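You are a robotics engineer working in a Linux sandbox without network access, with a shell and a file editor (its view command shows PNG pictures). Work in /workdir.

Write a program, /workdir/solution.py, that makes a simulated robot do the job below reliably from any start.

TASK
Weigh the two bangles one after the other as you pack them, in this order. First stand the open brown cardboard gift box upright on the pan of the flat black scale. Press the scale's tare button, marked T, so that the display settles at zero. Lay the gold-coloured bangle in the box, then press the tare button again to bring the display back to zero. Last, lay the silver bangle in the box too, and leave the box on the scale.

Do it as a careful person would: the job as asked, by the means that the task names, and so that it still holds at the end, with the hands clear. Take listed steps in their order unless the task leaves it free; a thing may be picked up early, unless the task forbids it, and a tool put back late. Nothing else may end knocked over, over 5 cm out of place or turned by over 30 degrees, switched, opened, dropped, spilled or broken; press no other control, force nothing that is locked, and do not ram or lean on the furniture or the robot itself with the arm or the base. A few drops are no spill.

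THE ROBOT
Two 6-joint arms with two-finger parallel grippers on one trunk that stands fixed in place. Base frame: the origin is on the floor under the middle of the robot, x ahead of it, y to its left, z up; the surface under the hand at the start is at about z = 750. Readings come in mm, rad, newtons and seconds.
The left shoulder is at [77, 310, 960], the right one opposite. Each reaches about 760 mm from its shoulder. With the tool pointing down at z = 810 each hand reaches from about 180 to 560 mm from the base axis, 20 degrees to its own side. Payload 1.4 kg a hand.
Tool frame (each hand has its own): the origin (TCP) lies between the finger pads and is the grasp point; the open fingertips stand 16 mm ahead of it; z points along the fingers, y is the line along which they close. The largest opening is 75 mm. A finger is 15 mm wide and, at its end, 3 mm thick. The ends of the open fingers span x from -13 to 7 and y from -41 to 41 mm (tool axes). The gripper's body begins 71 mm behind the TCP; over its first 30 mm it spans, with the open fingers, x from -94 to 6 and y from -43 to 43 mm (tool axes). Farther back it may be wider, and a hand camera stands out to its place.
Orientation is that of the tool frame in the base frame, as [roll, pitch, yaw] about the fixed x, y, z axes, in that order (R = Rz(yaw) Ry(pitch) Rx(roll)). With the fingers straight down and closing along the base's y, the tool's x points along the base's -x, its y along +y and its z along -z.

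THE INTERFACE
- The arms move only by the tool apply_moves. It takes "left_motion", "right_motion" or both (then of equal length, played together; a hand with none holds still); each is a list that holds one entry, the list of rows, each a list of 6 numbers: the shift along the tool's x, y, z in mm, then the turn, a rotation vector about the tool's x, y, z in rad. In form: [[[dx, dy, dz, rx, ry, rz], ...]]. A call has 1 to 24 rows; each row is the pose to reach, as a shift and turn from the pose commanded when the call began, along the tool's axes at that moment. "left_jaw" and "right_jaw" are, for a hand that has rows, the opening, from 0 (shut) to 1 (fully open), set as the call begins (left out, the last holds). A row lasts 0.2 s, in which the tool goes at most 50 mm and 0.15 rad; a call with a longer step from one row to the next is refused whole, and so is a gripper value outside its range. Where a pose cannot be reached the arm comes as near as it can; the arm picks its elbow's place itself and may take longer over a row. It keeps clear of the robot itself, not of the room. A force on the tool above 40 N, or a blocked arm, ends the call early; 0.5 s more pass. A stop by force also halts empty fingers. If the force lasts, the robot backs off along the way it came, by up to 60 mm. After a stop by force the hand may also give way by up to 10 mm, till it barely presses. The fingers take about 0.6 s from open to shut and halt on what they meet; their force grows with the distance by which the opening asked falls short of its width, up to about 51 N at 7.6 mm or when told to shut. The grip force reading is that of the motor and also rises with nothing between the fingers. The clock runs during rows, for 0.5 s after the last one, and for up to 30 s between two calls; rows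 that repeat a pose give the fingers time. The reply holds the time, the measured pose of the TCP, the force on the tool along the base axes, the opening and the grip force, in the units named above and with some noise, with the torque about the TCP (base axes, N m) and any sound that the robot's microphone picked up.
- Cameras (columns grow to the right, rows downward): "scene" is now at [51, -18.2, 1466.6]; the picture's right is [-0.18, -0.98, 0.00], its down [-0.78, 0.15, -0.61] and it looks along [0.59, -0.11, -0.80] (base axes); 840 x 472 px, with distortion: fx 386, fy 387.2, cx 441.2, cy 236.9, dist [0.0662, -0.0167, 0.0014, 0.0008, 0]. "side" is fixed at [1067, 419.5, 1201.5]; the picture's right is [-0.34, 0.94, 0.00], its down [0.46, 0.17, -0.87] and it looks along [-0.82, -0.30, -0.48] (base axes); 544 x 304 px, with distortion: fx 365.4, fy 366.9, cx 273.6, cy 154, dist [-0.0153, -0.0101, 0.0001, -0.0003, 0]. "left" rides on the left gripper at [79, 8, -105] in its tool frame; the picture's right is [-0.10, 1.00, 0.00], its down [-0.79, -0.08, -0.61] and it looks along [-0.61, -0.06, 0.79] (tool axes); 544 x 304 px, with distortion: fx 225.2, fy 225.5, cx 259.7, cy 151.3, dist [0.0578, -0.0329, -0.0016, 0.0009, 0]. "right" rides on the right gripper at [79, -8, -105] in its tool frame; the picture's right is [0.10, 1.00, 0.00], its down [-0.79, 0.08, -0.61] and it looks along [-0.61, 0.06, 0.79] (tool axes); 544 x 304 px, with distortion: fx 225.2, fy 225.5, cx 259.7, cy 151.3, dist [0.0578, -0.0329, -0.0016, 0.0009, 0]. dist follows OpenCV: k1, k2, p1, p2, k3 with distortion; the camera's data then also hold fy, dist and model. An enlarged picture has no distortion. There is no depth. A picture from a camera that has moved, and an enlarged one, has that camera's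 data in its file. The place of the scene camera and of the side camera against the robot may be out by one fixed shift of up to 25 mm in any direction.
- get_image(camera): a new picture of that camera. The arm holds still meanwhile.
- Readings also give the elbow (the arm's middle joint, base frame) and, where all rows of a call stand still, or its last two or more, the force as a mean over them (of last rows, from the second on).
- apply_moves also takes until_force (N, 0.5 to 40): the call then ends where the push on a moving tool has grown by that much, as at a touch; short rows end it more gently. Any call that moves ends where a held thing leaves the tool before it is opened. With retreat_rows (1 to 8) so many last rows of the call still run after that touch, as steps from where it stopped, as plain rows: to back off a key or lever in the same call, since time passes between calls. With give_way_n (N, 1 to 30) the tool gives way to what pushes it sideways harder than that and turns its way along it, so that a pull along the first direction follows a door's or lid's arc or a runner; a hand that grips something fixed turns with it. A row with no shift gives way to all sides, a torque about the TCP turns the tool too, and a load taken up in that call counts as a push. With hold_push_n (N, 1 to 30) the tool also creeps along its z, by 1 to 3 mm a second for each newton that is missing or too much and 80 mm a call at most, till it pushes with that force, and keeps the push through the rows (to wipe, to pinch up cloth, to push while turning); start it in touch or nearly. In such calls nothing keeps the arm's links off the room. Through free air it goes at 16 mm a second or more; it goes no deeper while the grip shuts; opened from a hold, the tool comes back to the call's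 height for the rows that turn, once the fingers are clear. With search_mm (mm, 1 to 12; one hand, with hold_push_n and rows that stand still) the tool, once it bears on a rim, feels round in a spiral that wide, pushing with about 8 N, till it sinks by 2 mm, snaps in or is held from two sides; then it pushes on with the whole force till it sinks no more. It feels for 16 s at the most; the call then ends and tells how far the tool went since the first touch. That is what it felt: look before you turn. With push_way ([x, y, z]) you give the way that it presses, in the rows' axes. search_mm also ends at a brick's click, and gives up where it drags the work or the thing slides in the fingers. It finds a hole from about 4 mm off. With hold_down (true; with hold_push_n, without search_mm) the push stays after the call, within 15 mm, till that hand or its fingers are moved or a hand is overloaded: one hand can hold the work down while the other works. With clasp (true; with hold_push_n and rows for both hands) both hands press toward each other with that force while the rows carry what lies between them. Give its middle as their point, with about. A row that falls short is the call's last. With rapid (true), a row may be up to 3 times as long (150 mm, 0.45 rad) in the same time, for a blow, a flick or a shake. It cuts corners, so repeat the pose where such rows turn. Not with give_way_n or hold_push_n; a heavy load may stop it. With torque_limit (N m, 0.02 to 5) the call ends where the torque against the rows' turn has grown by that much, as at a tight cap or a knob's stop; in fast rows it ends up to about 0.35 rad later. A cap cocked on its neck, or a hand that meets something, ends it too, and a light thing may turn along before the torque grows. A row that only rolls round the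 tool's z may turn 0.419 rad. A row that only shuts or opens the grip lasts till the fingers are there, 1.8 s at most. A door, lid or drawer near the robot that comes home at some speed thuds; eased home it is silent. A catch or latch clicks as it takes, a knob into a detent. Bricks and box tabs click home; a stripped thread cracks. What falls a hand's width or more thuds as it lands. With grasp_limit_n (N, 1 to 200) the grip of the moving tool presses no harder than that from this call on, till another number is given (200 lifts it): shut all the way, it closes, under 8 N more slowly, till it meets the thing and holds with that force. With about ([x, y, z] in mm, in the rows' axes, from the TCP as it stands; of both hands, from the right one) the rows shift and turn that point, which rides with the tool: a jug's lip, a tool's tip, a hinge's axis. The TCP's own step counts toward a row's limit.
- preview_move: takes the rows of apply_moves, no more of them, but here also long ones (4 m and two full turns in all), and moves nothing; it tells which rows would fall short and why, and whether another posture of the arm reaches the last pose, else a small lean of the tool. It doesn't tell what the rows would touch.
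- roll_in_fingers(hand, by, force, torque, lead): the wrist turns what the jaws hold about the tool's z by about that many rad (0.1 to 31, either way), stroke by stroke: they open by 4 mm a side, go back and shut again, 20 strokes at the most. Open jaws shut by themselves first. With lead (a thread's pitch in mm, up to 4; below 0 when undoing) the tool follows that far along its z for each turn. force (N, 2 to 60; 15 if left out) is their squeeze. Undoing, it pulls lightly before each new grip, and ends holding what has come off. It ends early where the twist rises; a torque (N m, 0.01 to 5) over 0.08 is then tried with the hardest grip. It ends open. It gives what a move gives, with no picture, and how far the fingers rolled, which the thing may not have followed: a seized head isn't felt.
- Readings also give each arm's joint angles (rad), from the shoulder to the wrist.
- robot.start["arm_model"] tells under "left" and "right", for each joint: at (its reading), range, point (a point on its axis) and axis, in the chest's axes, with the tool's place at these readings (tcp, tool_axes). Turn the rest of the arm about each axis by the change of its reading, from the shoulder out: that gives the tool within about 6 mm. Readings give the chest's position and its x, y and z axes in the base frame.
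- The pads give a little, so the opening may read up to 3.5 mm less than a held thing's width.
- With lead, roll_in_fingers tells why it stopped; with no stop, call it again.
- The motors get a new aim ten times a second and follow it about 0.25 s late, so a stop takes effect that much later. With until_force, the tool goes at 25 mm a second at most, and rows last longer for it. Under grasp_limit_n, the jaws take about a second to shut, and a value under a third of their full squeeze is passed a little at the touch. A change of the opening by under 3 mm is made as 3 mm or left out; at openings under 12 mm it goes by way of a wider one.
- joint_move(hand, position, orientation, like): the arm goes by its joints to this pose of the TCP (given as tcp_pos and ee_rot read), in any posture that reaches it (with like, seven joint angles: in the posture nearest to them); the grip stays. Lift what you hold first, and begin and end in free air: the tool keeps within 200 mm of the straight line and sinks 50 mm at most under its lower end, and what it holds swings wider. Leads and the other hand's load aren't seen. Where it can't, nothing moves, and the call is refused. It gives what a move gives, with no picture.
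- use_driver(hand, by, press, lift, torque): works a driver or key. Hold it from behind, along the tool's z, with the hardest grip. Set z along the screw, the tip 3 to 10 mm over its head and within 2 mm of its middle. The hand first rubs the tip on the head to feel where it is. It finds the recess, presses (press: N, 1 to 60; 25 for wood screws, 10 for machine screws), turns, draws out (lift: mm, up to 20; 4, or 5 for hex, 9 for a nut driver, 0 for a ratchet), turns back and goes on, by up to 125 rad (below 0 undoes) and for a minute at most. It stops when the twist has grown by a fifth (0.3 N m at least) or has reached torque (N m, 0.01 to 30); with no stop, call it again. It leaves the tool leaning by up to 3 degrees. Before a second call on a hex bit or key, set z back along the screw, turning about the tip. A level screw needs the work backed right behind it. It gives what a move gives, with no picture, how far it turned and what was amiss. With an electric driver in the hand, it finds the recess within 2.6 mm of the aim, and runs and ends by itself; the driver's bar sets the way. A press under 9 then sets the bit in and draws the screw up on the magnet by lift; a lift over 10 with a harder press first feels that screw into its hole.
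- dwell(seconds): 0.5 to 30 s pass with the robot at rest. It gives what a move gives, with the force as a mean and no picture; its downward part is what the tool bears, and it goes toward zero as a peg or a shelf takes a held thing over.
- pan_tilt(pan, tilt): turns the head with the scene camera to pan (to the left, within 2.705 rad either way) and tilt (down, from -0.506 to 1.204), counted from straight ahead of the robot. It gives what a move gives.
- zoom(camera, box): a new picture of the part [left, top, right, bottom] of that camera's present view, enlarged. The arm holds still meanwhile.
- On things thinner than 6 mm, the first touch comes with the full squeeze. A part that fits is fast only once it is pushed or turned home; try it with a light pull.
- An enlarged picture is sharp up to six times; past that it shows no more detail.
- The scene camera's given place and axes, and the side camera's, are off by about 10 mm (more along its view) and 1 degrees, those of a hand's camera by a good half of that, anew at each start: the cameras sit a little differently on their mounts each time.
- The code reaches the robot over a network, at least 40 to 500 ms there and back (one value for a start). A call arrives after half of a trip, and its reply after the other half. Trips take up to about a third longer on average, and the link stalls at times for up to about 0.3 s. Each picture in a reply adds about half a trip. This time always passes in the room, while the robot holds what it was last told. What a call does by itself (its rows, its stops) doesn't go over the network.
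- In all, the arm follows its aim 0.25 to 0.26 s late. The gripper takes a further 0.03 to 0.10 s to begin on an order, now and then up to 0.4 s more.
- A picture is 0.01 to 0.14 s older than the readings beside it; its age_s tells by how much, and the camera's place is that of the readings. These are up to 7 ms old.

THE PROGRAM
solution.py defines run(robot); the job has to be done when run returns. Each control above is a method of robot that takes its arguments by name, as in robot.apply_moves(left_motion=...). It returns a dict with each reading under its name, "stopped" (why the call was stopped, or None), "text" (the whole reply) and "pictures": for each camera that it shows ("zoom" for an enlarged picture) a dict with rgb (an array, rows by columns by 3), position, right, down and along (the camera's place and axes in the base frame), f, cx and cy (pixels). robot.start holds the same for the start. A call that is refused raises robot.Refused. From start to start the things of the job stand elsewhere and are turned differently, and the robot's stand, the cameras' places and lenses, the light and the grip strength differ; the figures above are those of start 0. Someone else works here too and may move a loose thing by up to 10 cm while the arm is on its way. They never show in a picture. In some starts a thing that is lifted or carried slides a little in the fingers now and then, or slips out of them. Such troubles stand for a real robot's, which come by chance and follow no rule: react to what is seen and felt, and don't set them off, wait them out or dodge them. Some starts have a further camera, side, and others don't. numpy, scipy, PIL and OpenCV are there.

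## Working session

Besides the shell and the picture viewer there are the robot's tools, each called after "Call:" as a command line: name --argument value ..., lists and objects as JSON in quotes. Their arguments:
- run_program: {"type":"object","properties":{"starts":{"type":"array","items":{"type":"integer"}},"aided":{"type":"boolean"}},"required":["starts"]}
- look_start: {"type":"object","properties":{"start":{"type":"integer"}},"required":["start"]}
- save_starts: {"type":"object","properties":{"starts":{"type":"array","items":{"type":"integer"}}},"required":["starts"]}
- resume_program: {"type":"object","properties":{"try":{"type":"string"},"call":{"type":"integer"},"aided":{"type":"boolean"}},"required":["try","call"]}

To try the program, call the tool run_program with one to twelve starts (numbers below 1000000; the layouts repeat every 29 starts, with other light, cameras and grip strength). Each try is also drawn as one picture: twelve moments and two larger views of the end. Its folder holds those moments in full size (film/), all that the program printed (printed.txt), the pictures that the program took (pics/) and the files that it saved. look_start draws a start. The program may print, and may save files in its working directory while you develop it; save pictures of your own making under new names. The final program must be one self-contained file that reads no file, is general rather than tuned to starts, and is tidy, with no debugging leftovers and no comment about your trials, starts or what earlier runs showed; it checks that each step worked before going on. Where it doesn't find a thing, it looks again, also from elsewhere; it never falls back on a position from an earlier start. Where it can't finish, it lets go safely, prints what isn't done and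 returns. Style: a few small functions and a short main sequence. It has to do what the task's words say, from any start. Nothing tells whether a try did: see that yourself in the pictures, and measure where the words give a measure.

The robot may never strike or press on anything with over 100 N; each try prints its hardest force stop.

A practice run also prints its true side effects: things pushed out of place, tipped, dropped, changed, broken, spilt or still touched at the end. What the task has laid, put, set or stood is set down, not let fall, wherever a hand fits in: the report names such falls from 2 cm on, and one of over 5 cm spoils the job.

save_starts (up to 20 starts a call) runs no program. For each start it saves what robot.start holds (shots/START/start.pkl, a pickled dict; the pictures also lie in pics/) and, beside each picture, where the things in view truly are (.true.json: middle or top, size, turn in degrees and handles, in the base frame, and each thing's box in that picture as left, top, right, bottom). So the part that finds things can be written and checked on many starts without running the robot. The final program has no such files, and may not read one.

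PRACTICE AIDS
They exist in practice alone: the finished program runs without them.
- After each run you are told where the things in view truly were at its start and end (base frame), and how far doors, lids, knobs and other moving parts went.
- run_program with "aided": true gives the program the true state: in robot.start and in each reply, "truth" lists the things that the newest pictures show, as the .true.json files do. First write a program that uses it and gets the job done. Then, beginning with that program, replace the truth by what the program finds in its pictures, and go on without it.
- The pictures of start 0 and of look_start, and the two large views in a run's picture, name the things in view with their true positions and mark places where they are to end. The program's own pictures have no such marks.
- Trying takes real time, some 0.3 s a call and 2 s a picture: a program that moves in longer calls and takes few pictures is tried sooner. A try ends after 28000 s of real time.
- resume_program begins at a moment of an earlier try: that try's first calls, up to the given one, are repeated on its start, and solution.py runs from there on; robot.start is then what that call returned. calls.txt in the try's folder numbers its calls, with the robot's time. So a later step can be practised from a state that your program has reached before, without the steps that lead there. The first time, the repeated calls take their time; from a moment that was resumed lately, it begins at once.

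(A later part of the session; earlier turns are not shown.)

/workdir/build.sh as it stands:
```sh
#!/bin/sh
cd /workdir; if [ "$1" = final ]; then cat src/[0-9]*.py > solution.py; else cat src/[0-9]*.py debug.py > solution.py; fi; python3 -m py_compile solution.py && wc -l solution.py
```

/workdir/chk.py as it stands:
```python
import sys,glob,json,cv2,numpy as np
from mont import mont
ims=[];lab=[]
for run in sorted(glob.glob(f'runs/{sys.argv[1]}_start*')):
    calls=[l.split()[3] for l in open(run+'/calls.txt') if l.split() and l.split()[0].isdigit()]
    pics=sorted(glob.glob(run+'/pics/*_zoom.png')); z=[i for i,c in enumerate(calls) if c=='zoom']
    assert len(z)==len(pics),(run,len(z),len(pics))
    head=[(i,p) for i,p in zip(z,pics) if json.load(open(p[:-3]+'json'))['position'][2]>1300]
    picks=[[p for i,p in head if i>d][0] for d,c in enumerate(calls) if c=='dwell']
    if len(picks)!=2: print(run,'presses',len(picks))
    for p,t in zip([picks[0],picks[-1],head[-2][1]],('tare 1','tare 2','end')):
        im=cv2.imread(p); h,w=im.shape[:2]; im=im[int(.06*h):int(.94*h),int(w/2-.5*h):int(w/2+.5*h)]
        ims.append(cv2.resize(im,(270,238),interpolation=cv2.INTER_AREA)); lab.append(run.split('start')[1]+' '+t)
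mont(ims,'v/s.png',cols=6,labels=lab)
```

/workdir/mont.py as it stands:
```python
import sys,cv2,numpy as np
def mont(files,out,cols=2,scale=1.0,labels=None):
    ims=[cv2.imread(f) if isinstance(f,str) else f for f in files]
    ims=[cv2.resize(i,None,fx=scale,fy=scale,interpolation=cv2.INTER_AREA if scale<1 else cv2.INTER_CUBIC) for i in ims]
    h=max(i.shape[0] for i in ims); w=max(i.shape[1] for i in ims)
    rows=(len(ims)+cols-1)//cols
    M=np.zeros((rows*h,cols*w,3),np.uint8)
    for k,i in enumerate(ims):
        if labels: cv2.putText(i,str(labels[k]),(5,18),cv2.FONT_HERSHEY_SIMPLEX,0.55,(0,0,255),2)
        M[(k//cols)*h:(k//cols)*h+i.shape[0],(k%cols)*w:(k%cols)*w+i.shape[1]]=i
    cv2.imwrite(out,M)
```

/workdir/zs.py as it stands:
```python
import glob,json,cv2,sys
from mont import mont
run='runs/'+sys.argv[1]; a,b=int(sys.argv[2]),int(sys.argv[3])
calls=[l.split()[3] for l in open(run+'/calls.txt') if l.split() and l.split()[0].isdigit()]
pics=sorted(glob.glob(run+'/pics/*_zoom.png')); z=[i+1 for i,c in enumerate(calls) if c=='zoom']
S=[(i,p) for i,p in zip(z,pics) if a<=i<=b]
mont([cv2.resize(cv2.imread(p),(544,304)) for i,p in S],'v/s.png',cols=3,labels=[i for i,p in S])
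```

View /workdir/v/c029.png

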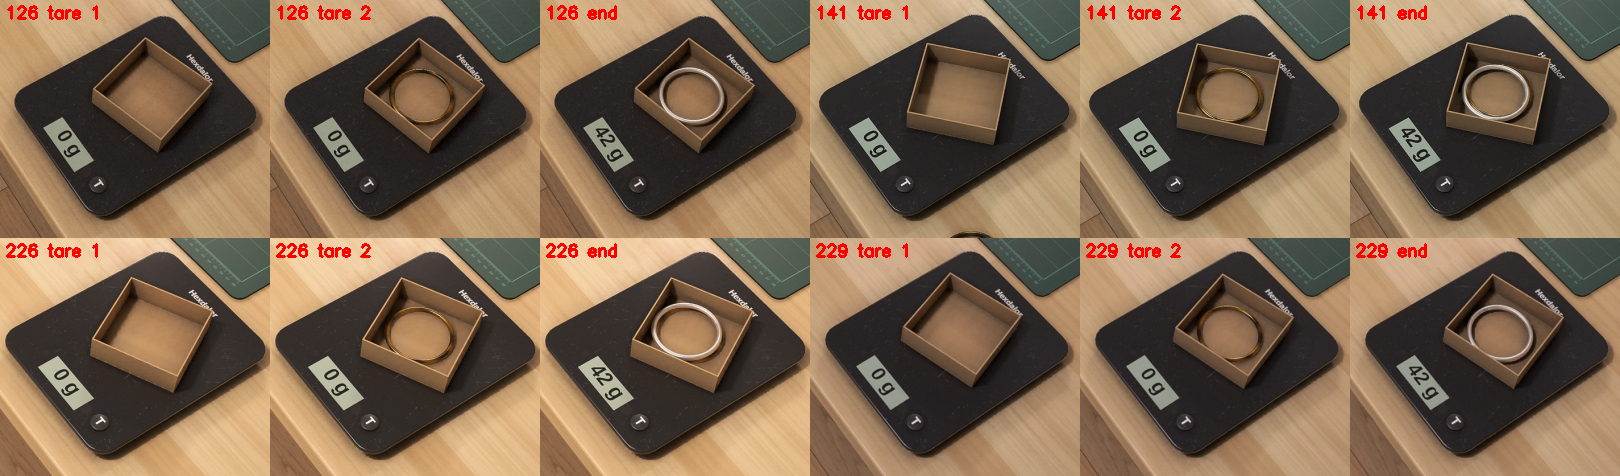

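View /workdir/v/c017.png

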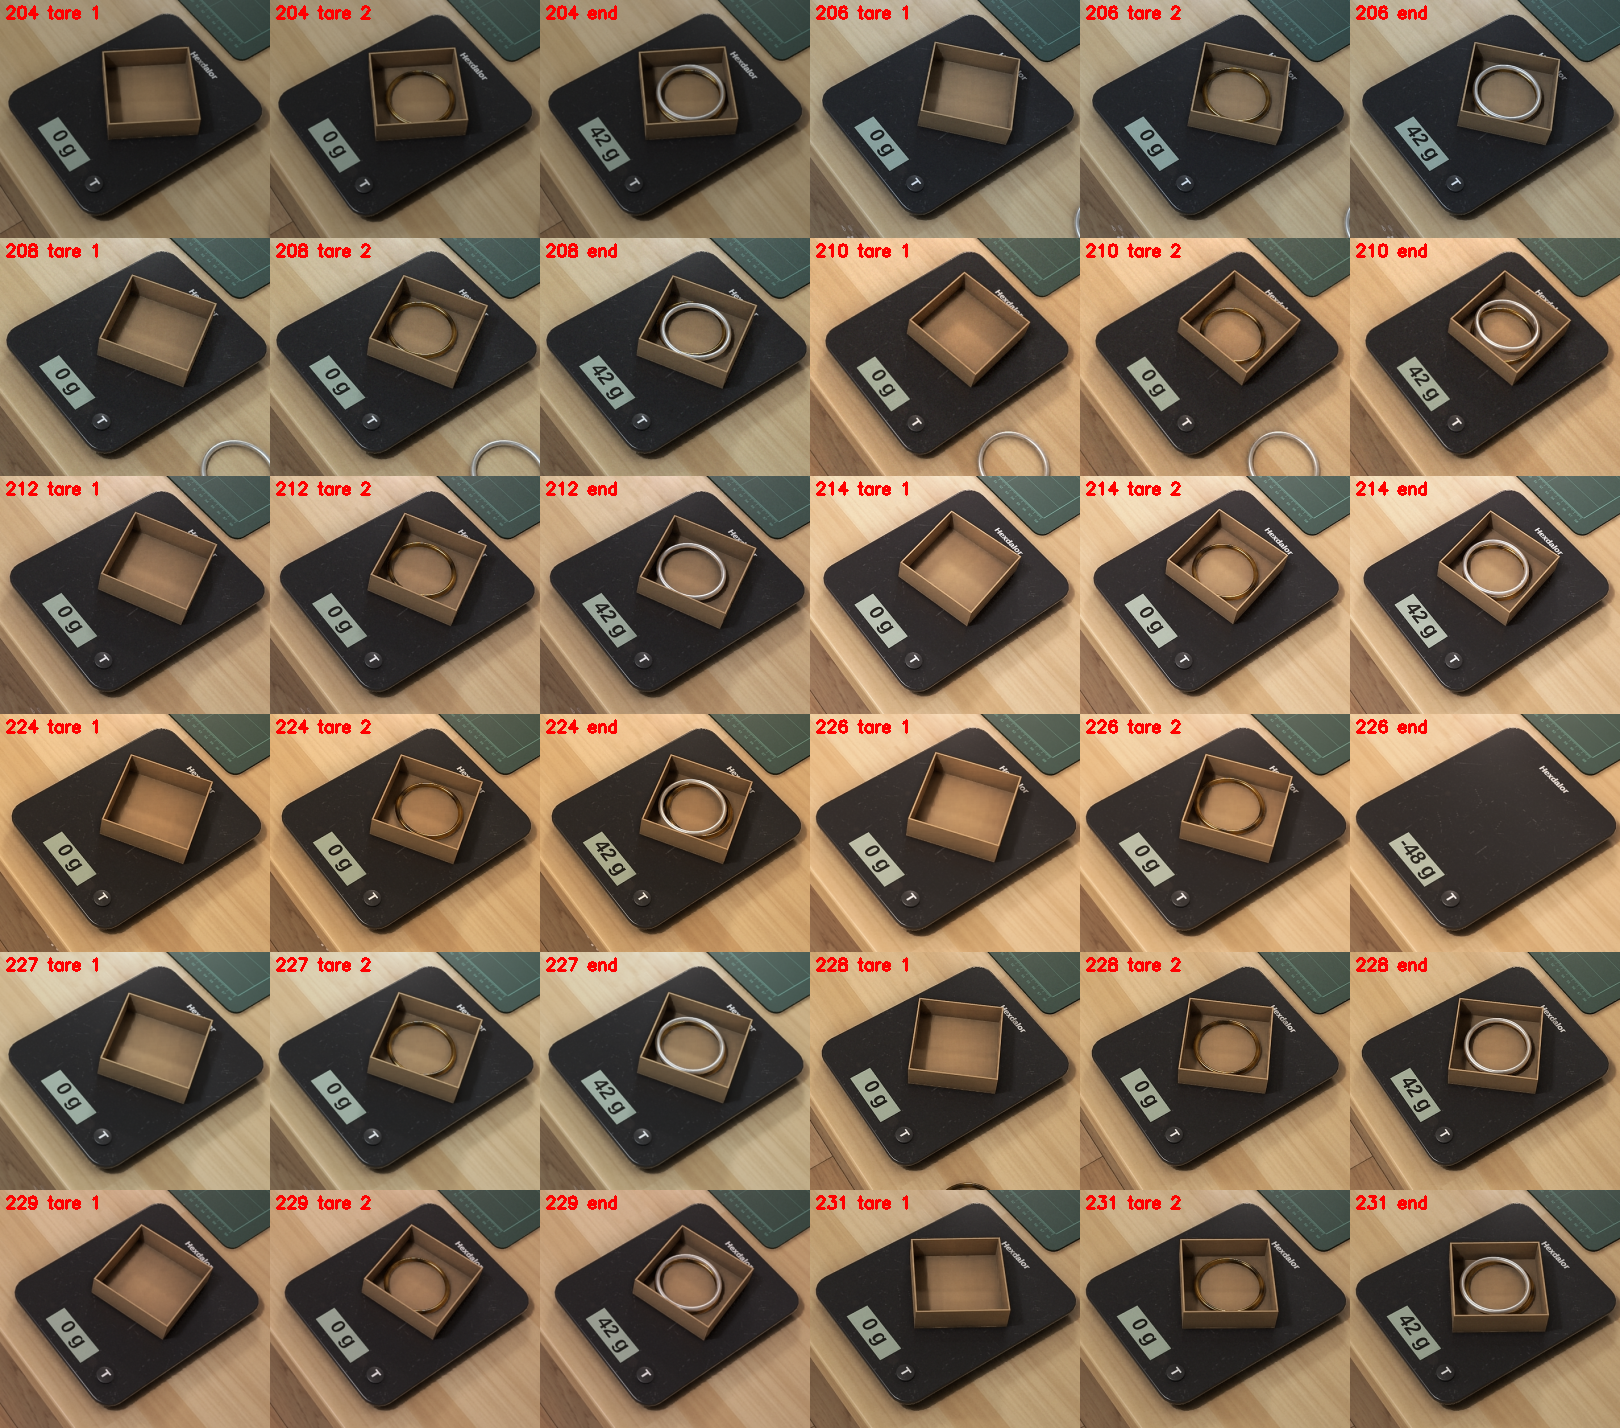

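```bash
cd /workdir && ./build.sh final && awk 'length>120' solution.py; cp solution.py final_v2.py; rm -rf src_v5; cp -r src src_v5; md5sum solution.py; python3 -m pyflakes solution.py 2>&1 | head; diff final_v1.py final_v2.py; grep -n "open(\|pickle\|TEST\|truth" solution.py
```

```text
1076 solution.py
4b61ec68dc1082a1333a15938168283e  solution.py
python3.13: No module named pyflakes
6a7
> from contextlib import suppress
543,545c544,546
<         or something clicks. Returns how far above the goal that was."""
<         give = 2.5 + push * (self.reach / 370) ** 2
<         for height in np.arange(8, -give - 25, -5):
---
>         or something clicks. The arm is stiffer near its shoulder. Returns how far above the goal that was."""
>         give, step = 2.5 + push * (self.reach / 370) ** 2, np.clip(self.reach / 60, 3, 5)
>         for height in np.arange(8, -give - 25, -step):
549c550
<             if self.clicked or (held_up > give and before.p[2] - self.pose.p[2] < 2.5):
---
>             if self.clicked or (held_up > give and before.p[2] - self.pose.p[2] < step / 2):
692c693
< PINCH_OPENING = 24.0
---
> PINCH_OPENING, PACKING_OPENING = 24.0, 13.0
841,842c842,843
< def take(hand, kind, place, picks):
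<     """Pinches a thing by its wall."""
---
> def straddle(hand, kind, place, picks):
>     """Brings the open fingers round a thing's wall."""
851d851
<     hand.grip(0, rows=6, grasp_limit_n=20)
905a906,930
> def put_back(hand, kind, grasp, origin):
>     """Sets whatever is still in the fingers down where it was taken from."""
>     for _ in range(3):
>         with suppress(Trouble, hand.robot.Refused):
>             if hand.opening > 0.2:
>                 carry(hand, kind, grasp, origin.moved(max(hand.pose.p[2] - origin.p[2], 15) * Z))
>                 hand.touch_down(origin)
>             return
> 
> 
> def leave_box(hand, box, rest):
>     """Checks that the box stayed as the fingers drew back from `rest`; if it is wedged on them, sets it down again."""
>     for lift in (8, 12):
>         along = box.moved(hand.pose.p - rest.p)
>         view = hand.view(disc(along.p + BOX.level * Z, BOX.size + 15))
>         stayed = merit(find(view, BOX, box, 15))
>         if stayed > 0.75 or merit(find(view, BOX, along, 15)) < max(stayed, 0.55):
>             break
>         hand.touch_down(rest)
>         hand.grip(0, rows=6)
>         hand.rise(hand.pose.p[2] + lift)
>         rest = hand.pose
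>         hand.release(PACKING_OPENING)
> 
> 
907c932,933
<     """Moves a thing onto the scale or into the box; if that fails, it is set back where it was taken from."""
---
>     """Moves a thing onto the scale or into the box. The silver bangle is let go with the fingertips just above
>     the gold one, so that they don't spread between that and the box's wall."""
914c940
<     take(hand, kind, place, lambda place: picks(place, hold))
---
>     straddle(hand, kind, place, lambda place: picks(place, hold))
916a943
>         hand.grip(0, rows=6, grasp_limit_n=20)
919,922c946,949
<     except Trouble:
<         if hand.opening > 0.2:
<             carry(hand, kind, grasp, origin.moved(max(hand.pose.p[2] - origin.p[2], 15) * Z))
<             hand.touch_down(origin)
---
>         if kind is SILVER:
>             hand.rise(hand.pose.p[2] + 2 * RING_TUBE + 1)
>     except (Trouble, hand.robot.Refused):
>         put_back(hand, kind, grasp, origin)
925c952,955
<         hand.release(PINCH_OPENING if kind is BOX else 13)
---
>         rest = hand.pose
>         hand.release(PINCH_OPENING if kind is BOX else PACKING_OPENING)
>     if kind is not BOX:
>         leave_box(hand, base, rest)
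```

Call:
run_program --starts '[255,258,252,254,232,234,236,238,240,242,244,246]'

```text
start 255: the program ran to its end; ended at 231 s after 156 calls; force stops 0; side effects: none; picture: runs/030_start255/film.png
truly, at the start (base frame, mm): gift box middle [776.0, 182.0, 764.0], turned -162.0 degrees; kitchen scale pan top [585.0, -20.0, 768.0], turned -135.0 degrees; kitchen scale tare button middle [473.0, 15.0, 769.0], slid to -0.0 (shut 0.0, open 2.0); brass bangle middle [357.0, -88.0, 752.0], turned -96.0 degrees; gift box top [776.0, 182.0, 751.0], turned -162.0 degrees; silver bangle middle [441.0, -237.0, 752.0], turned -64.0 degrees; pliers middle [630.0, -259.0, 758.0], turned -65.0 degrees; kitchen scale middle [573.0, -7.0, 759.0], turned -135.0 degrees; teaspoon middle [523.0, -382.0, 757.0], turned -50.0 degrees; ruler middle [615.0, -375.0, 751.0], turned -43.0 degrees
truly, at the end (base frame, mm): gift box middle [575.0, -22.0, 782.0], turned 168.0 degrees; kitchen scale pan top [585.0, -20.0, 768.0], turned -135.0 degrees; kitchen scale tare button middle [473.0, 15.0, 769.0], slid to -0.0 (shut 0.0, open 2.0); brass bangle middle [583.0, -18.0, 772.0], turned -111.0 degrees; gift box top [575.0, -22.0, 769.0], turned 168.0 degrees; silver bangle middle [577.0, -21.0, 777.0], turned -65.0 degrees
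truly, parts that move: kitchen scale tare button slides from 0 (shut) to 2 (open) mm: -0 at the start, -0 to 2 on the way, -0 at the end; 4 mm gold ring lid turns from 0 (shut) to 105 (open) degrees: -0 at the start, -0 to -0 on the way, -0 at the end; bead organiser lid turns from 0 (shut) to 110 (open) degrees: -0 at the start, -0 to -0 on the way, -0 at the end
Done: both bangles are weighed and lie in the box on the scale.

start 258: the program ran to its end; ended at 315 s after 205 calls; force stops 0; side effects: none; picture: runs/030_start258/film.png
truly, at the start (base frame, mm): gift box middle [590.0, 194.0, 764.0], turned 76.0 degrees; kitchen scale pan top [479.0, -55.0, 768.0], turned -135.0 degrees; kitchen scale tare button middle [367.0, -21.0, 769.0], slid to -0.0 (shut 0.0, open 2.0); brass bangle middle [279.0, -257.0, 752.0], turned -105.0 degrees; gift box top [590.0, 194.0, 751.0], turned 76.0 degrees; silver bangle middle [392.0, -227.0, 752.0], turned -139.0 degrees; pliers middle [524.0, -294.0, 758.0], turned -65.0 degrees; teaspoon middle [417.0, -417.0, 757.0], turned -50.0 degrees; kitchen scale middle [467.0, -42.0, 759.0], turned -135.0 degrees; ruler middle [509.0, -410.0, 751.0], turned -43.0 degrees
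truly, at the end (base frame, mm): gift box middle [480.0, -55.0, 782.0], turned 70.0 degrees; kitchen scale pan top [479.0, -55.0, 768.0], turned -135.0 degrees; kitchen scale tare button middle [367.0, -20.0, 769.0], slid to -0.0 (shut 0.0, open 2.0); brass bangle middle [481.0, -50.0, 772.0], turned -46.0 degrees; gift box top [480.0, -55.0, 769.0], turned 70.0 degrees; silver bangle middle [482.0, -52.0, 777.0], turned -135.0 degrees
truly, parts that move: kitchen scale tare button slides from 0 (shut) to 2 (open) mm: -0 at the start, -0 to 1.9 on the way, -0 at the end; bead organiser lid turns from 0 (shut) to 110 (open) degrees: -0 at the start, -0 to -0 on the way, -0 at the end; top right bead cabinet drawer slides from 0 (shut) to 125 (open) mm: 0 at the start, 0 to 0 on the way, 0 at the end; top third bead cabinet drawer slides from 0 (shut) to 125 (open) mm: 0 at the start, 0 to 0 on the way, 0 at the end
Setback: the display isn't at zero
Done: both bangles are weighed and lie in the box on the scale.

start 252: the program ran to its end; ended at 257 s after 148 calls; force stops 0; side effects: none; picture: runs/030_start252/film.png
truly, at the start (base frame, mm): gift box middle [266.0, 611.0, 764.0], turned 15.0 degrees; kitchen scale pan top [328.0, 350.0, 768.0], turned -90.0 degrees; kitchen scale tare button middle [224.0, 295.0, 769.0], slid to -0.0 (shut 0.0, open 2.0); brass bangle middle [217.0, 63.0, 752.0], turned 159.0 degrees; gift box top [266.0, 611.0, 751.0], turned 15.0 degrees; silver bangle middle [328.0, 74.0, 752.0], turned 105.0 degrees; kitchen scale middle [310.0, 350.0, 759.0], turned -90.0 degrees; teaspoon middle [540.0, 50.0, 757.0], turned -5.0 degrees; pliers middle [528.0, 212.0, 758.0], turned -20.0 degrees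; rose pendant middle [530.0, 715.0, 769.0], turned -90.0 degrees; ruler middle [600.0, 120.0, 751.0], turned 2.0 degrees
truly, at the end (base frame, mm): gift box middle [328.0, 350.0, 782.0], turned 16.0 degrees; kitchen scale pan top [328.0, 350.0, 768.0], turned -90.0 degrees; kitchen scale tare button middle [224.0, 295.0, 769.0], slid to -0.0 (shut 0.0, open 2.0); brass bangle middle [324.0, 352.0, 772.0], turned 164.0 degrees; gift box top [328.0, 350.0, 769.0], turned 16.0 degrees; silver bangle middle [324.0, 351.0, 777.0], turned 73.0 degrees
truly, parts that move: kitchen scale tare button slides from 0 (shut) to 2 (open) mm: -0 at the start, -0 to 1.4 on the way, -0 at the end; bead organiser lid turns from 0 (shut) to 110 (open) degrees: -0 at the start, -0 to -0 on the way, -0 at the end; 4 mm gold ring lid turns from 0 (shut) to 105 (open) degrees: -0 at the start, -0 to -0 on the way, -0 at the end; 4 mm silver ring lid turns from 0 (shut) to 105 (open) degrees: -0 at the start, -0 to -0 on the way, -0 at the end; 5 mm gold ring lid turns from 0 (shut) to 105 (open) degrees: -0 at the start, -0 to -0 on the way, -0 at the end; 6 mm gold ring lid turns from 0 (shut) to 105 (open) degrees: -0 at the start, -0 to -0 on the way, -0 at the end
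Done: both bangles are weighed and lie in the box on the scale.

start 254: the program ran to its end; ended at 202 s after 146 calls; force stops 0; side effects: none; picture: runs/030_start254/film.png
truly, at the start (base frame, mm): gift box middle [421.0, 697.0, 764.0], turned 66.0 degrees; kitchen scale pan top [428.0, 350.0, 768.0], turned -90.0 degrees; kitchen scale tare button middle [324.0, 295.0, 769.0], slid to -0.0 (shut 0.0, open 2.0); brass bangle middle [369.0, 73.0, 752.0], turned -138.0 degrees; gift box top [421.0, 697.0, 751.0], turned 66.0 degrees; silver bangle middle [408.0, 199.0, 752.0], turned 77.0 degrees; kitchen scale middle [410.0, 350.0, 759.0], turned -90.0 degrees; pliers middle [628.0, 212.0, 758.0], turned -20.0 degrees; teaspoon middle [640.0, 50.0, 757.0], turned -5.0 degrees
truly, at the end (base frame, mm): gift box middle [428.0, 349.0, 782.0], turned 64.0 degrees; kitchen scale pan top [428.0, 350.0, 768.0], turned -90.0 degrees; kitchen scale tare button middle [324.0, 295.0, 769.0], slid to -0.0 (shut 0.0, open 2.0); brass bangle middle [426.0, 349.0, 772.0], turned -131.0 degrees; gift box top [428.0, 349.0, 769.0], turned 64.0 degrees; silver bangle middle [421.0, 348.0, 777.0], turned 71.0 degrees
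truly, parts that move: kitchen scale tare button slides from 0 (shut) to 2 (open) mm: -0 at the start, -0 to 2 on the way, -0 at the end; bead organiser lid turns from 0 (shut) to 110 (open) degrees: -0 at the start, -0 to -0 on the way, -0 at the end; 4 mm gold ring lid turns from 0 (shut) to 105 (open) degrees: -0 at the start, -0 to -0 on the way, -0 at the end
Done: both bangles are weighed and lie in the box on the scale.

start 232: the program ran to its end; ended at 253 s after 165 calls; force stops 0; side effects: none; picture: runs/030_start232/film.png
truly, at the start (base frame, mm): gift box middle [696.0, 194.0, 764.0], turned -31.0 degrees; kitchen scale pan top [550.0, -55.0, 768.0], turned -135.0 degrees; kitchen scale tare button middle [438.0, -21.0, 769.0], slid to -0.0 (shut 0.0, open 2.0); brass bangle middle [393.0, -107.0, 752.0], turned -142.0 degrees; gift box top [696.0, 194.0, 751.0], turned -31.0 degrees; silver bangle middle [400.0, -262.0, 752.0], turned -135.0 degrees; kitchen scale middle [537.0, -42.0, 759.0], turned -135.0 degrees; pliers middle [595.0, -294.0, 758.0], turned -65.0 degrees; teaspoon middle [488.0, -417.0, 757.0], turned -50.0 degrees
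truly, at the end (base frame, mm): gift box middle [544.0, -58.0, 782.0], turned -104.0 degrees; kitchen scale pan top [550.0, -55.0, 768.0], turned -135.0 degrees; kitchen scale tare button middle [438.0, -21.0, 769.0], slid to -0.0 (shut 0.0, open 2.0); brass bangle middle [547.0, -58.0, 772.0], turned -155.0 degrees; gift box top [544.0, -58.0, 769.0], turned -104.0 degrees; silver bangle middle [548.0, -55.0, 777.0], turned -138.0 degrees
truly, parts that move: kitchen scale tare button slides from 0 (shut) to 2 (open) mm: -0 at the start, -0 to 1.7 on the way, -0 at the end; bead organiser lid turns from 0 (shut) to 110 (open) degrees: -0 at the start, -0 to -0 on the way, -0 at the end
Done: both bangles are weighed and lie in the box on the scale.

start 234: the program ran to its end; ended at 270 s after 164 calls; force stops 0; side effects: none; picture: runs/030_start234/film.png
truly, at the start (base frame, mm): gift box middle [607.0, 228.0, 764.0], turned -38.0 degrees; kitchen scale pan top [550.0, 16.0, 768.0], turned -135.0 degrees; kitchen scale tare button middle [438.0, 50.0, 769.0], slid to -0.0 (shut 0.0, open 2.0); brass bangle middle [426.0, -76.0, 752.0], turned -82.0 degrees; gift box top [607.0, 228.0, 751.0], turned -38.0 degrees; silver bangle middle [404.0, -207.0, 752.0], turned -36.0 degrees; pliers middle [595.0, -223.0, 758.0], turned -65.0 degrees; teaspoon middle [488.0, -346.0, 757.0], turned -50.0 degrees; kitchen scale middle [537.0, 28.0, 759.0], turned -135.0 degrees; ruler middle [580.0, -339.0, 751.0], turned -43.0 degrees
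truly, at the end (base frame, mm): gift box middle [541.0, 12.0, 782.0], turned -96.0 degrees; kitchen scale pan top [550.0, 16.0, 768.0], turned -135.0 degrees; kitchen scale tare button middle [438.0, 50.0, 769.0], slid to -0.0 (shut 0.0, open 2.0); brass bangle middle [549.0, 15.0, 772.0], turned -92.0 degrees; gift box top [541.0, 12.0, 769.0], turned -96.0 degrees; silver bangle middle [542.0, 15.0, 777.0], turned -33.0 degrees
truly, parts that move: kitchen scale tare button slides from 0 (shut) to 2 (open) mm: -0 at the start, -0 to 1.4 on the way, -0 at the end; bead organiser lid turns from 0 (shut) to 110 (open) degrees: -0 at the start, -0 to -0 on the way, -0 at the end; middle left bead cabinet drawer slides from 0 (shut) to 125 (open) mm: 0 at the start, 0 to 0 on the way, 0 at the end; top right bead cabinet drawer slides from 0 (shut) to 125 (open) mm: 0 at the start, 0 to 0 on the way, 0 at the end; top third bead cabinet drawer slides from 0 (shut) to 125 (open) mm: 0 at the start, 0 to 0 on the way, 0 at the end; middle third bead cabinet drawer slides from 0 (shut) to 125 (open) mm: 0 at the start, 0 to 0 on the way, 0 at the end; bottom third bead cabinet drawer slides from 0 (shut) to 125 (open) mm: 0 at the start, 0 to 0 on the way, 0 at the end
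Done: both bangles are weighed and lie in the box on the scale.

start 236: the program ran to its end; ended at 260 s after 159 calls; force stops 0; side effects: none; picture: runs/030_start236/film.png
truly, at the start (base frame, mm): gift box middle [707.0, 148.0, 764.0], turned -166.0 degrees; kitchen scale pan top [550.0, 16.0, 768.0], turned -135.0 degrees; kitchen scale tare button middle [438.0, 50.0, 769.0], slid to -0.0 (shut 0.0, open 2.0); brass bangle middle [355.0, -45.0, 752.0], turned -111.0 degrees; gift box top [707.0, 148.0, 751.0], turned -166.0 degrees; silver bangle middle [362.0, -212.0, 752.0], turned -22.0 degrees; kitchen scale middle [537.0, 28.0, 759.0], turned -135.0 degrees; teaspoon middle [488.0, -346.0, 757.0], turned -50.0 degrees; pliers middle [595.0, -223.0, 758.0], turned -65.0 degrees; ruler middle [580.0, -339.0, 751.0], turned -43.0 degrees
truly, at the end (base frame, mm): gift box middle [545.0, 14.0, 782.0], turned 173.0 degrees; kitchen scale pan top [550.0, 16.0, 768.0], turned -135.0 degrees; kitchen scale tare button middle [438.0, 50.0, 769.0], slid to -0.0 (shut 0.0, open 2.0); brass bangle middle [552.0, 9.0, 772.0], turned -97.0 degrees; gift box top [545.0, 14.0, 769.0], turned 173.0 degrees; silver bangle middle [544.0, 15.0, 777.0], turned -11.0 degrees
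truly, parts that move: kitchen scale tare button slides from 0 (shut) to 2 (open) mm: -0 at the start, -0 to 2 on the way, -0 at the end; bead organiser lid turns from 0 (shut) to 110 (open) degrees: -0 at the start, -0 to -0 on the way, -0 at the end; top right bead cabinet drawer slides from 0 (shut) to 125 (open) mm: 0 at the start, 0 to 0 on the way, 0 at the end; middle right bead cabinet drawer slides from 0 (shut) to 125 (open) mm: 0 at the start, 0 to 0 on the way, 0 at the end; top third bead cabinet drawer slides from 0 (shut) to 125 (open) mm: 0 at the start, 0 to 0 on the way, 0 at the end; bottom right bead cabinet drawer slides from 0 (shut) to 125 (open) mm: 0 at the start, 0 to 0 on the way, 0 at the end; middle third bead cabinet drawer slides from 0 (shut) to 125 (open) mm: 0 at the start, 0 to 0 on the way, 0 at the end
Done: both bangles are weighed and lie in the box on the scale.

start 238: the program ran to its end; ended at 233 s after 160 calls; force stops 0; side effects: none; picture: runs/030_start238/film.png
truly, at the start (base frame, mm): gift box middle [607.0, 215.0, 764.0], turned -144.0 degrees; kitchen scale pan top [479.0, -55.0, 768.0], turned -135.0 degrees; kitchen scale tare button middle [367.0, -21.0, 769.0], slid to -0.0 (shut 0.0, open 2.0); brass bangle middle [338.0, -124.0, 752.0], turned 49.0 degrees; gift box top [607.0, 215.0, 751.0], turned -144.0 degrees; silver bangle middle [339.0, -269.0, 752.0], turned -160.0 degrees; pliers middle [524.0, -294.0, 758.0], turned -65.0 degrees; kitchen scale middle [467.0, -42.0, 759.0], turned -135.0 degrees; teaspoon middle [417.0, -417.0, 757.0], turned -50.0 degrees; ruler middle [509.0, -410.0, 751.0], turned -43.0 degrees; bead organiser lid middle [773.0, -302.0, 777.0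], turned to -0.0 degrees (shut 0.0, open 110.0); bead organiser box middle [773.0, -303.0, 764.0], turned -134.0 degrees; sorting dish middle [693.0, -467.0, 766.0], turned -135.0 degrees
truly, at the end (base frame, mm): gift box middle [477.0, -55.0, 782.0], turned 176.0 degrees; kitchen scale pan top [479.0, -55.0, 768.0], turned -135.0 degrees; kitchen scale tare button middle [367.0, -21.0, 769.0], slid to -0.0 (shut 0.0, open 2.0); brass bangle middle [481.0, -56.0, 772.0], turned 71.0 degrees; gift box top [477.0, -55.0, 769.0], turned 176.0 degrees; silver bangle middle [477.0, -53.0, 777.0], turned -156.0 degrees
truly, parts that move: kitchen scale tare button slides from 0 (shut) to 2 (open) mm: -0 at the start, -0 to 2 on the way, -0 at the end; bead organiser lid turns from 0 (shut) to 110 (open) degrees: -0 at the start, -0 to -0 on the way, -0 at the end; top right bead cabinet drawer slides from 0 (shut) to 125 (open) mm: 0 at the start, 0 to 0 on the way, 0 at the end; middle right bead cabinet drawer slides from 0 (shut) to 125 (open) mm: 0 at the start, 0 to 0 on the way, 0 at the end; top third bead cabinet drawer slides from 0 (shut) to 125 (open) mm: 0 at the start, 0 to 0 on the way, 0 at the end
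Done: both bangles are weighed and lie in the box on the scale.

start 240: the program ran to its end; ended at 237 s after 152 calls; force stops 0; side effects: none; picture: runs/030_start240/film.png
truly, at the start (base frame, mm): gift box middle [619.0, 139.0, 764.0], turned 92.0 degrees; kitchen scale pan top [550.0, -55.0, 768.0], turned -135.0 degrees; kitchen scale tare button middle [438.0, -21.0, 769.0], slid to -0.0 (shut 0.0, open 2.0); brass bangle middle [365.0, -286.0, 752.0], turned -97.0 degrees; gift box top [619.0, 139.0, 751.0], turned 92.0 degrees; silver bangle middle [325.0, -170.0, 752.0], turned -58.0 degrees; pliers middle [595.0, -294.0, 758.0], turned -65.0 degrees; kitchen scale middle [537.0, -42.0, 759.0], turned -135.0 degrees; teaspoon middle [488.0, -417.0, 757.0], turned -50.0 degrees; ruler middle [580.0, -410.0, 751.0], turned -43.0 degrees
truly, at the end (base frame, mm): gift box middle [545.0, -58.0, 782.0], turned 75.0 degrees; kitchen scale pan top [550.0, -55.0, 768.0], turned -135.0 degrees; kitchen scale tare button middle [438.0, -21.0, 769.0], slid to -0.0 (shut 0.0, open 2.0); brass bangle middle [548.0, -52.0, 772.0], turned -90.0 degrees; gift box top [545.0, -58.0, 769.0], turned 75.0 degrees; silver bangle middle [545.0, -55.0, 777.0], turned -54.0 degrees
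truly, parts that move: kitchen scale tare button slides from 0 (shut) to 2 (open) mm: -0 at the start, -0 to 2 on the way, -0 at the end; bead organiser lid turns from 0 (shut) to 110 (open) degrees: -0 at the start, -0 to -0 on the way, -0 at the end
Done: both bangles are weighed and lie in the box on the scale.

start 242: the program ran to its end; ended at 231 s after 160 calls; force stops 0; side effects: none; picture: runs/030_start242/film.png
truly, at the start (base frame, mm): gift box middle [639.0, 291.0, 764.0], turned -130.0 degrees; kitchen scale pan top [479.0, 16.0, 768.0], turned -135.0 degrees; kitchen scale tare button middle [367.0, 50.0, 769.0], slid to -0.0 (shut 0.0, open 2.0); brass bangle middle [247.0, -81.0, 752.0], turned 100.0 degrees; gift box top [639.0, 291.0, 751.0], turned -130.0 degrees; silver bangle middle [300.0, -247.0, 752.0], turned -165.0 degrees; kitchen scale middle [467.0, 28.0, 759.0], turned -135.0 degrees; pliers middle [524.0, -223.0, 758.0], turned -65.0 degrees; teaspoon middle [417.0, -346.0, 757.0], turned -50.0 degrees; ruler middle [509.0, -339.0, 751.0], turned -43.0 degrees
truly, at the end (base frame, mm): gift box middle [478.0, 15.0, 782.0], turned -97.0 degrees; kitchen scale pan top [479.0, 16.0, 768.0], turned -135.0 degrees; kitchen scale tare button middle [367.0, 50.0, 769.0], slid to -0.0 (shut 0.0, open 2.0); brass bangle middle [480.0, 11.0, 772.0], turned -129.0 degrees; gift box top [478.0, 15.0, 769.0], turned -97.0 degrees; silver bangle middle [479.0, 20.0, 777.0], turned -157.0 degrees
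truly, parts that move: kitchen scale tare button slides from 0 (shut) to 2 (open) mm: -0 at the start, -0 to 2 on the way, -0 at the end; bead organiser lid turns from 0 (shut) to 110 (open) degrees: -0 at the start, -0 to -0 on the way, -0 at the end; top right bead cabinet drawer slides from 0 (shut) to 125 (open) mm: 0 at the start, 0 to 0 on the way, 0 at the end; middle right bead cabinet drawer slides from 0 (shut) to 125 (open) mm: 0 at the start, 0 to 0 on the way, 0 at the end; top third bead cabinet drawer slides from 0 (shut) to 125 (open) mm: 0 at the start, 0 to 0 on the way, 0 at the end; middle third bead cabinet drawer slides from 0 (shut) to 125 (open) mm: 0 at the start, 0 to 0 on the way, 0 at the end; bottom right bead cabinet drawer slides from 0 (shut) to 125 (open) mm: 0 at the start, 0 to 0 on the way, 0 at the end; bottom third bead cabinet drawer slides from 0 (shut) to 125 (open) mm: 0 at the start, 0 to 0 on the way, 0 at the end
Done: both bangles are weighed and lie in the box on the scale.

start 244: the program ran to its end; ended at 267 s after 160 calls; force stops 0; side effects: none; picture: runs/030_start244/film.png
truly, at the start (base frame, mm): gift box middle [706.0, 93.0, 764.0], turned -148.0 degrees; kitchen scale pan top [479.0, -55.0, 768.0], turned -135.0 degrees; kitchen scale tare button middle [367.0, -21.0, 769.0], slid to -0.0 (shut 0.0, open 2.0); brass bangle middle [233.0, -205.0, 752.0], turned -60.0 degrees; gift box top [706.0, 93.0, 751.0], turned -148.0 degrees; silver bangle middle [327.0, -146.0, 752.0], turned 157.0 degrees; kitchen scale middle [467.0, -42.0, 759.0], turned -135.0 degrees; pliers middle [524.0, -294.0, 758.0], turned -65.0 degrees; teaspoon middle [417.0, -417.0, 757.0], turned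 -50.0 degrees; ruler middle [509.0, -410.0, 751.0], turned -43.0 degrees
truly, at the end (base frame, mm): gift box middle [479.0, -56.0, 782.0], turned -143.0 degrees; kitchen scale pan top [479.0, -55.0, 768.0], turned -135.0 degrees; kitchen scale tare button middle [367.0, -21.0, 769.0], slid to -0.0 (shut 0.0, open 2.0); brass bangle middle [476.0, -57.0, 772.0], turned 4.0 degrees; gift box top [479.0, -56.0, 769.0], turned -143.0 degrees; silver bangle middle [477.0, -54.0, 777.0], turned 168.0 degrees
truly, parts that move: kitchen scale tare button slides from 0 (shut) to 2 (open) mm: -0 at the start, -0 to 1 on the way, -0 at the end; bead organiser lid turns from 0 (shut) to 110 (open) degrees: -0 at the start, -0 to -0 on the way, -0 at the end; 4 mm gold ring lid turns from 0 (shut) to 105 (open) degrees: -0 at the start, -0 to -0 on the way, -0 at the end; top right bead cabinet drawer slides from 0 (shut) to 125 (open) mm: 0 at the start, 0 to 0 on the way, 0 at the end; middle right bead cabinet drawer slides from 0 (shut) to 125 (open) mm: 0 at the start, 0 to 0 on the way, 0 at the end; middle second bead cabinet drawer slides from 0 (shut) to 125 (open) mm: 0 at the start, 0 to 0 on the way, 0 at the end; middle third bead cabinet drawer slides from 0 (shut) to 125 (open) mm: 0 at the start, 0 to 0 on the way, 0 at the end; middle left bead cabinet drawer slides from 0 (shut) to 125 (open) mm: 0 at the start, 0 to 0 on the way, 0 at the end
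Done: both bangles are weighed and lie in the box on the scale.

start 246: the program ran to its end; ended at 252 s after 164 calls; force stops 0; side effects: none; picture: runs/030_start246/film.png
truly, at the start (base frame, mm): gift box middle [719.0, 210.0, 764.0], turned -18.0 degrees; kitchen scale pan top [515.0, 51.0, 768.0], turned -135.0 degrees; kitchen scale tare button middle [402.0, 86.0, 769.0], slid to -0.0 (shut 0.0, open 2.0); brass bangle middle [332.0, 34.0, 752.0], turned -123.0 degrees; gift box top [719.0, 210.0, 751.0], turned -18.0 degrees; silver bangle middle [315.0, -140.0, 752.0], turned -44.0 degrees; kitchen scale middle [502.0, 64.0, 759.0], turned -135.0 degrees; pliers middle [559.0, -188.0, 758.0], turned -65.0 degrees; teaspoon middle [453.0, -311.0, 757.0], turned -50.0 degrees; ruler middle [544.0, -304.0, 751.0], turned -43.0 degrees
truly, at the end (base frame, mm): gift box middle [510.0, 52.0, 782.0], turned 9.0 degrees; kitchen scale pan top [515.0, 51.0, 768.0], turned -135.0 degrees; kitchen scale tare button middle [402.0, 86.0, 769.0], slid to -0.0 (shut 0.0, open 2.0); brass bangle middle [512.0, 49.0, 772.0], turned -114.0 degrees; gift box top [510.0, 52.0, 769.0], turned 9.0 degrees; silver bangle middle [512.0, 52.0, 777.0], turned 26.0 degrees
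truly, parts that move: kitchen scale tare button slides from 0 (shut) to 2 (open) mm: -0 at the start, -0 to 2 on the way, -0 at the end; bead organiser lid turns from 0 (shut) to 110 (open) degrees: -0 at the start, -0 to -0 on the way, -0 at the end
Done: both bangles are weighed and lie in the box on the scale.
```

```bash
cd /workdir && python3 chk.py 030 && cp v/s.png v/c030.png; grep -n dwell runs/030_start258/calls.txt; wc -l runs/030_start258/calls.txt
```

```text
runs/030_start258 presses 3
61:61 98.1 s dwell
107:107 175.8 s dwell
162:162 257.8 s dwell
205 runs/030_start258/calls.txt
```

View /workdir/v/c030.png

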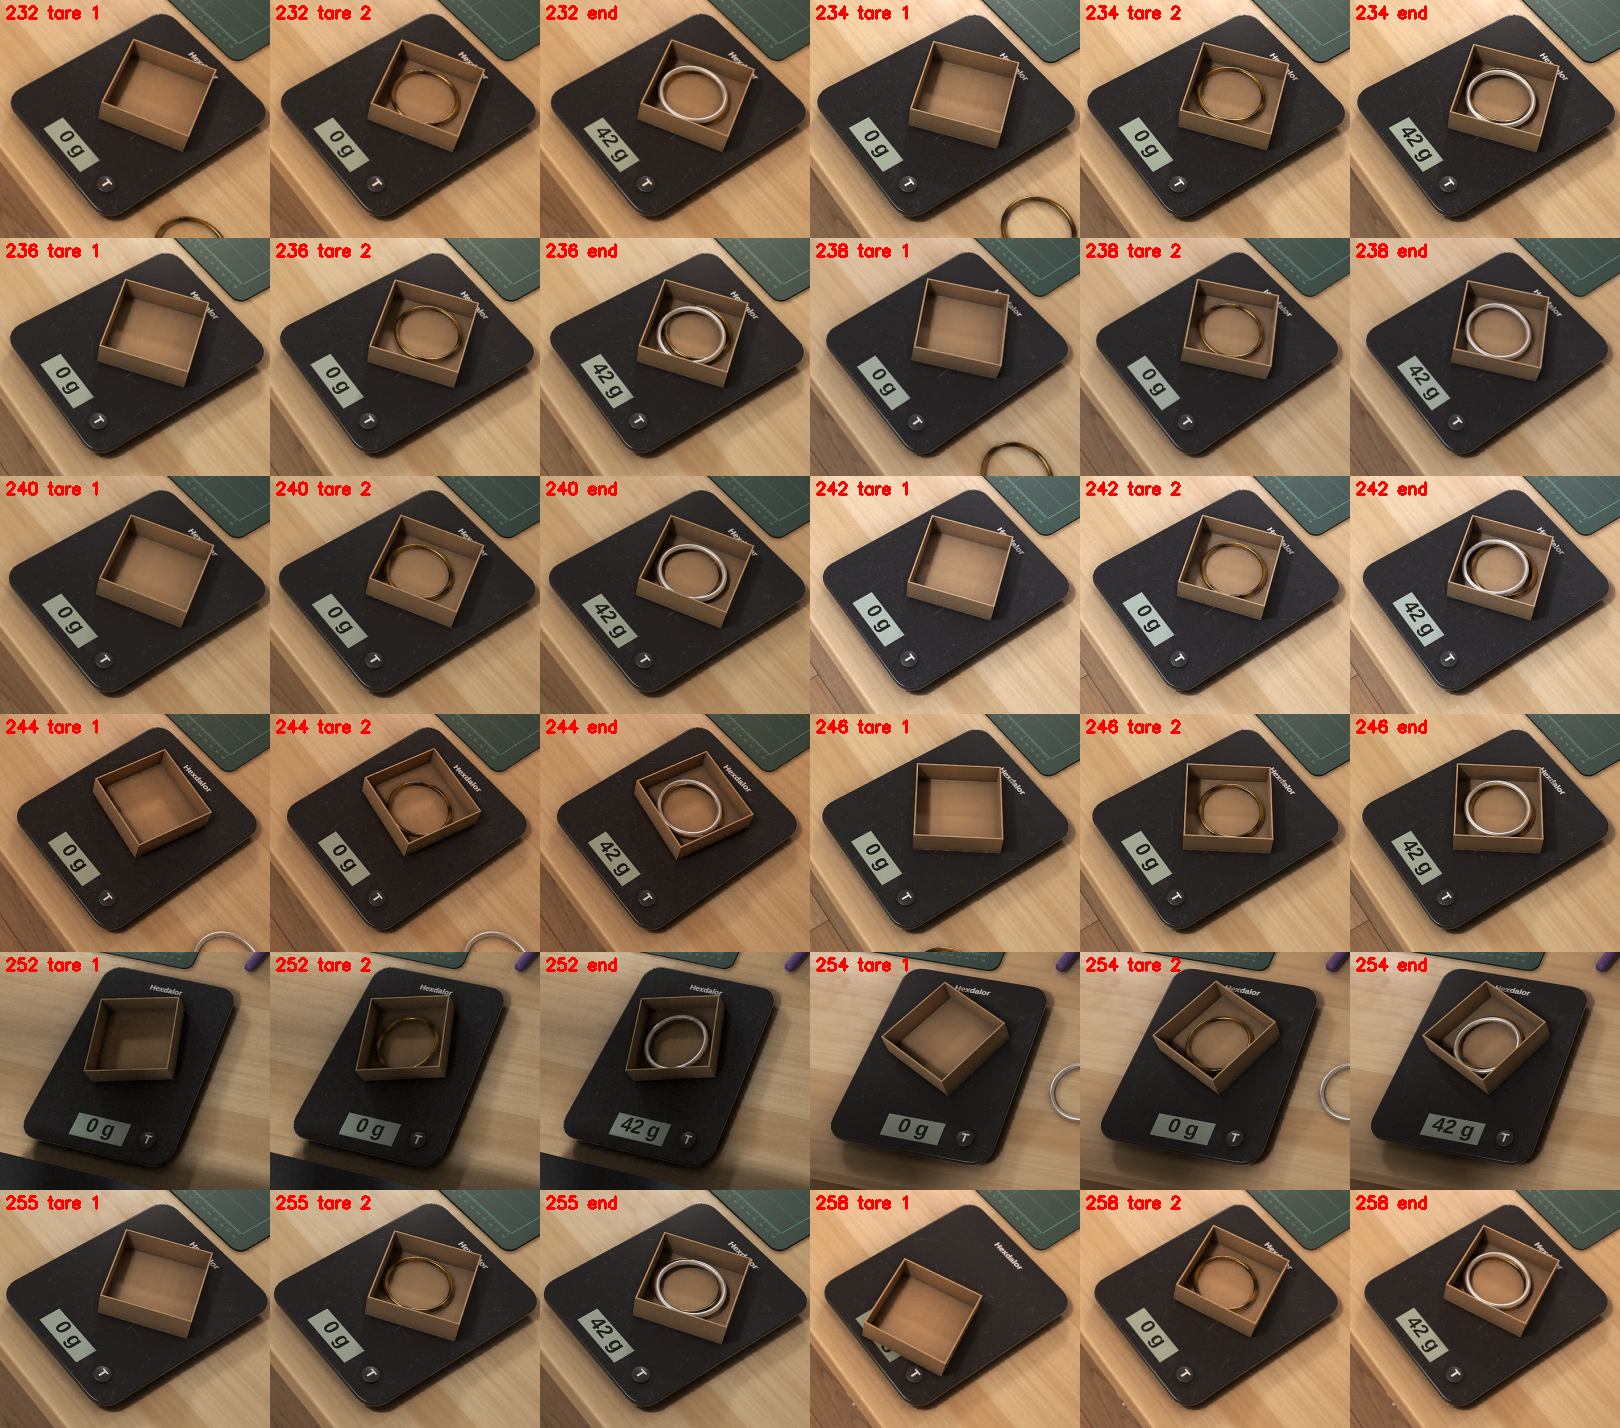

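```bash
cd /workdir && python3 zs.py 030_start258 36 68; sed -n 36,70p runs/030_start258/calls.txt | tr '\n' ';'
```

```text
36 57.5 s apply_moves;37 59.1 s apply_moves;38 60.9 s apply_moves;39 61.9 s apply_moves;40 67.3 s apply_moves;41 70.7 s apply_moves;42 70.8 s zoom;43 71.0 s zoom;44 71.1 s zoom;45 71.3 s zoom;46 77.1 s apply_moves;47 79.7 s apply_moves;48 79.8 s zoom;49 81.7 s apply_moves;50 81.8 s zoom;51 83.9 s apply_moves;52 84.9 s apply_moves;53 86.0 s apply_moves;54 87.2 s apply_moves;55 88.4 s apply_moves;56 89.8 s apply_moves;57 91.2 s apply_moves;58 92.8 s apply_moves;59 94.4 s apply_moves;60 96.0 s apply_moves;61 98.1 s dwell;62 98.2 s zoom;63 98.3 s zoom;64 100.1 s apply_moves;65 105.7 s apply_moves;66 108.5 s apply_moves;67 108.6 s zoom;68 109.6 s zoom;69 109.8 s zoom;70 110.9 s zoom;
```

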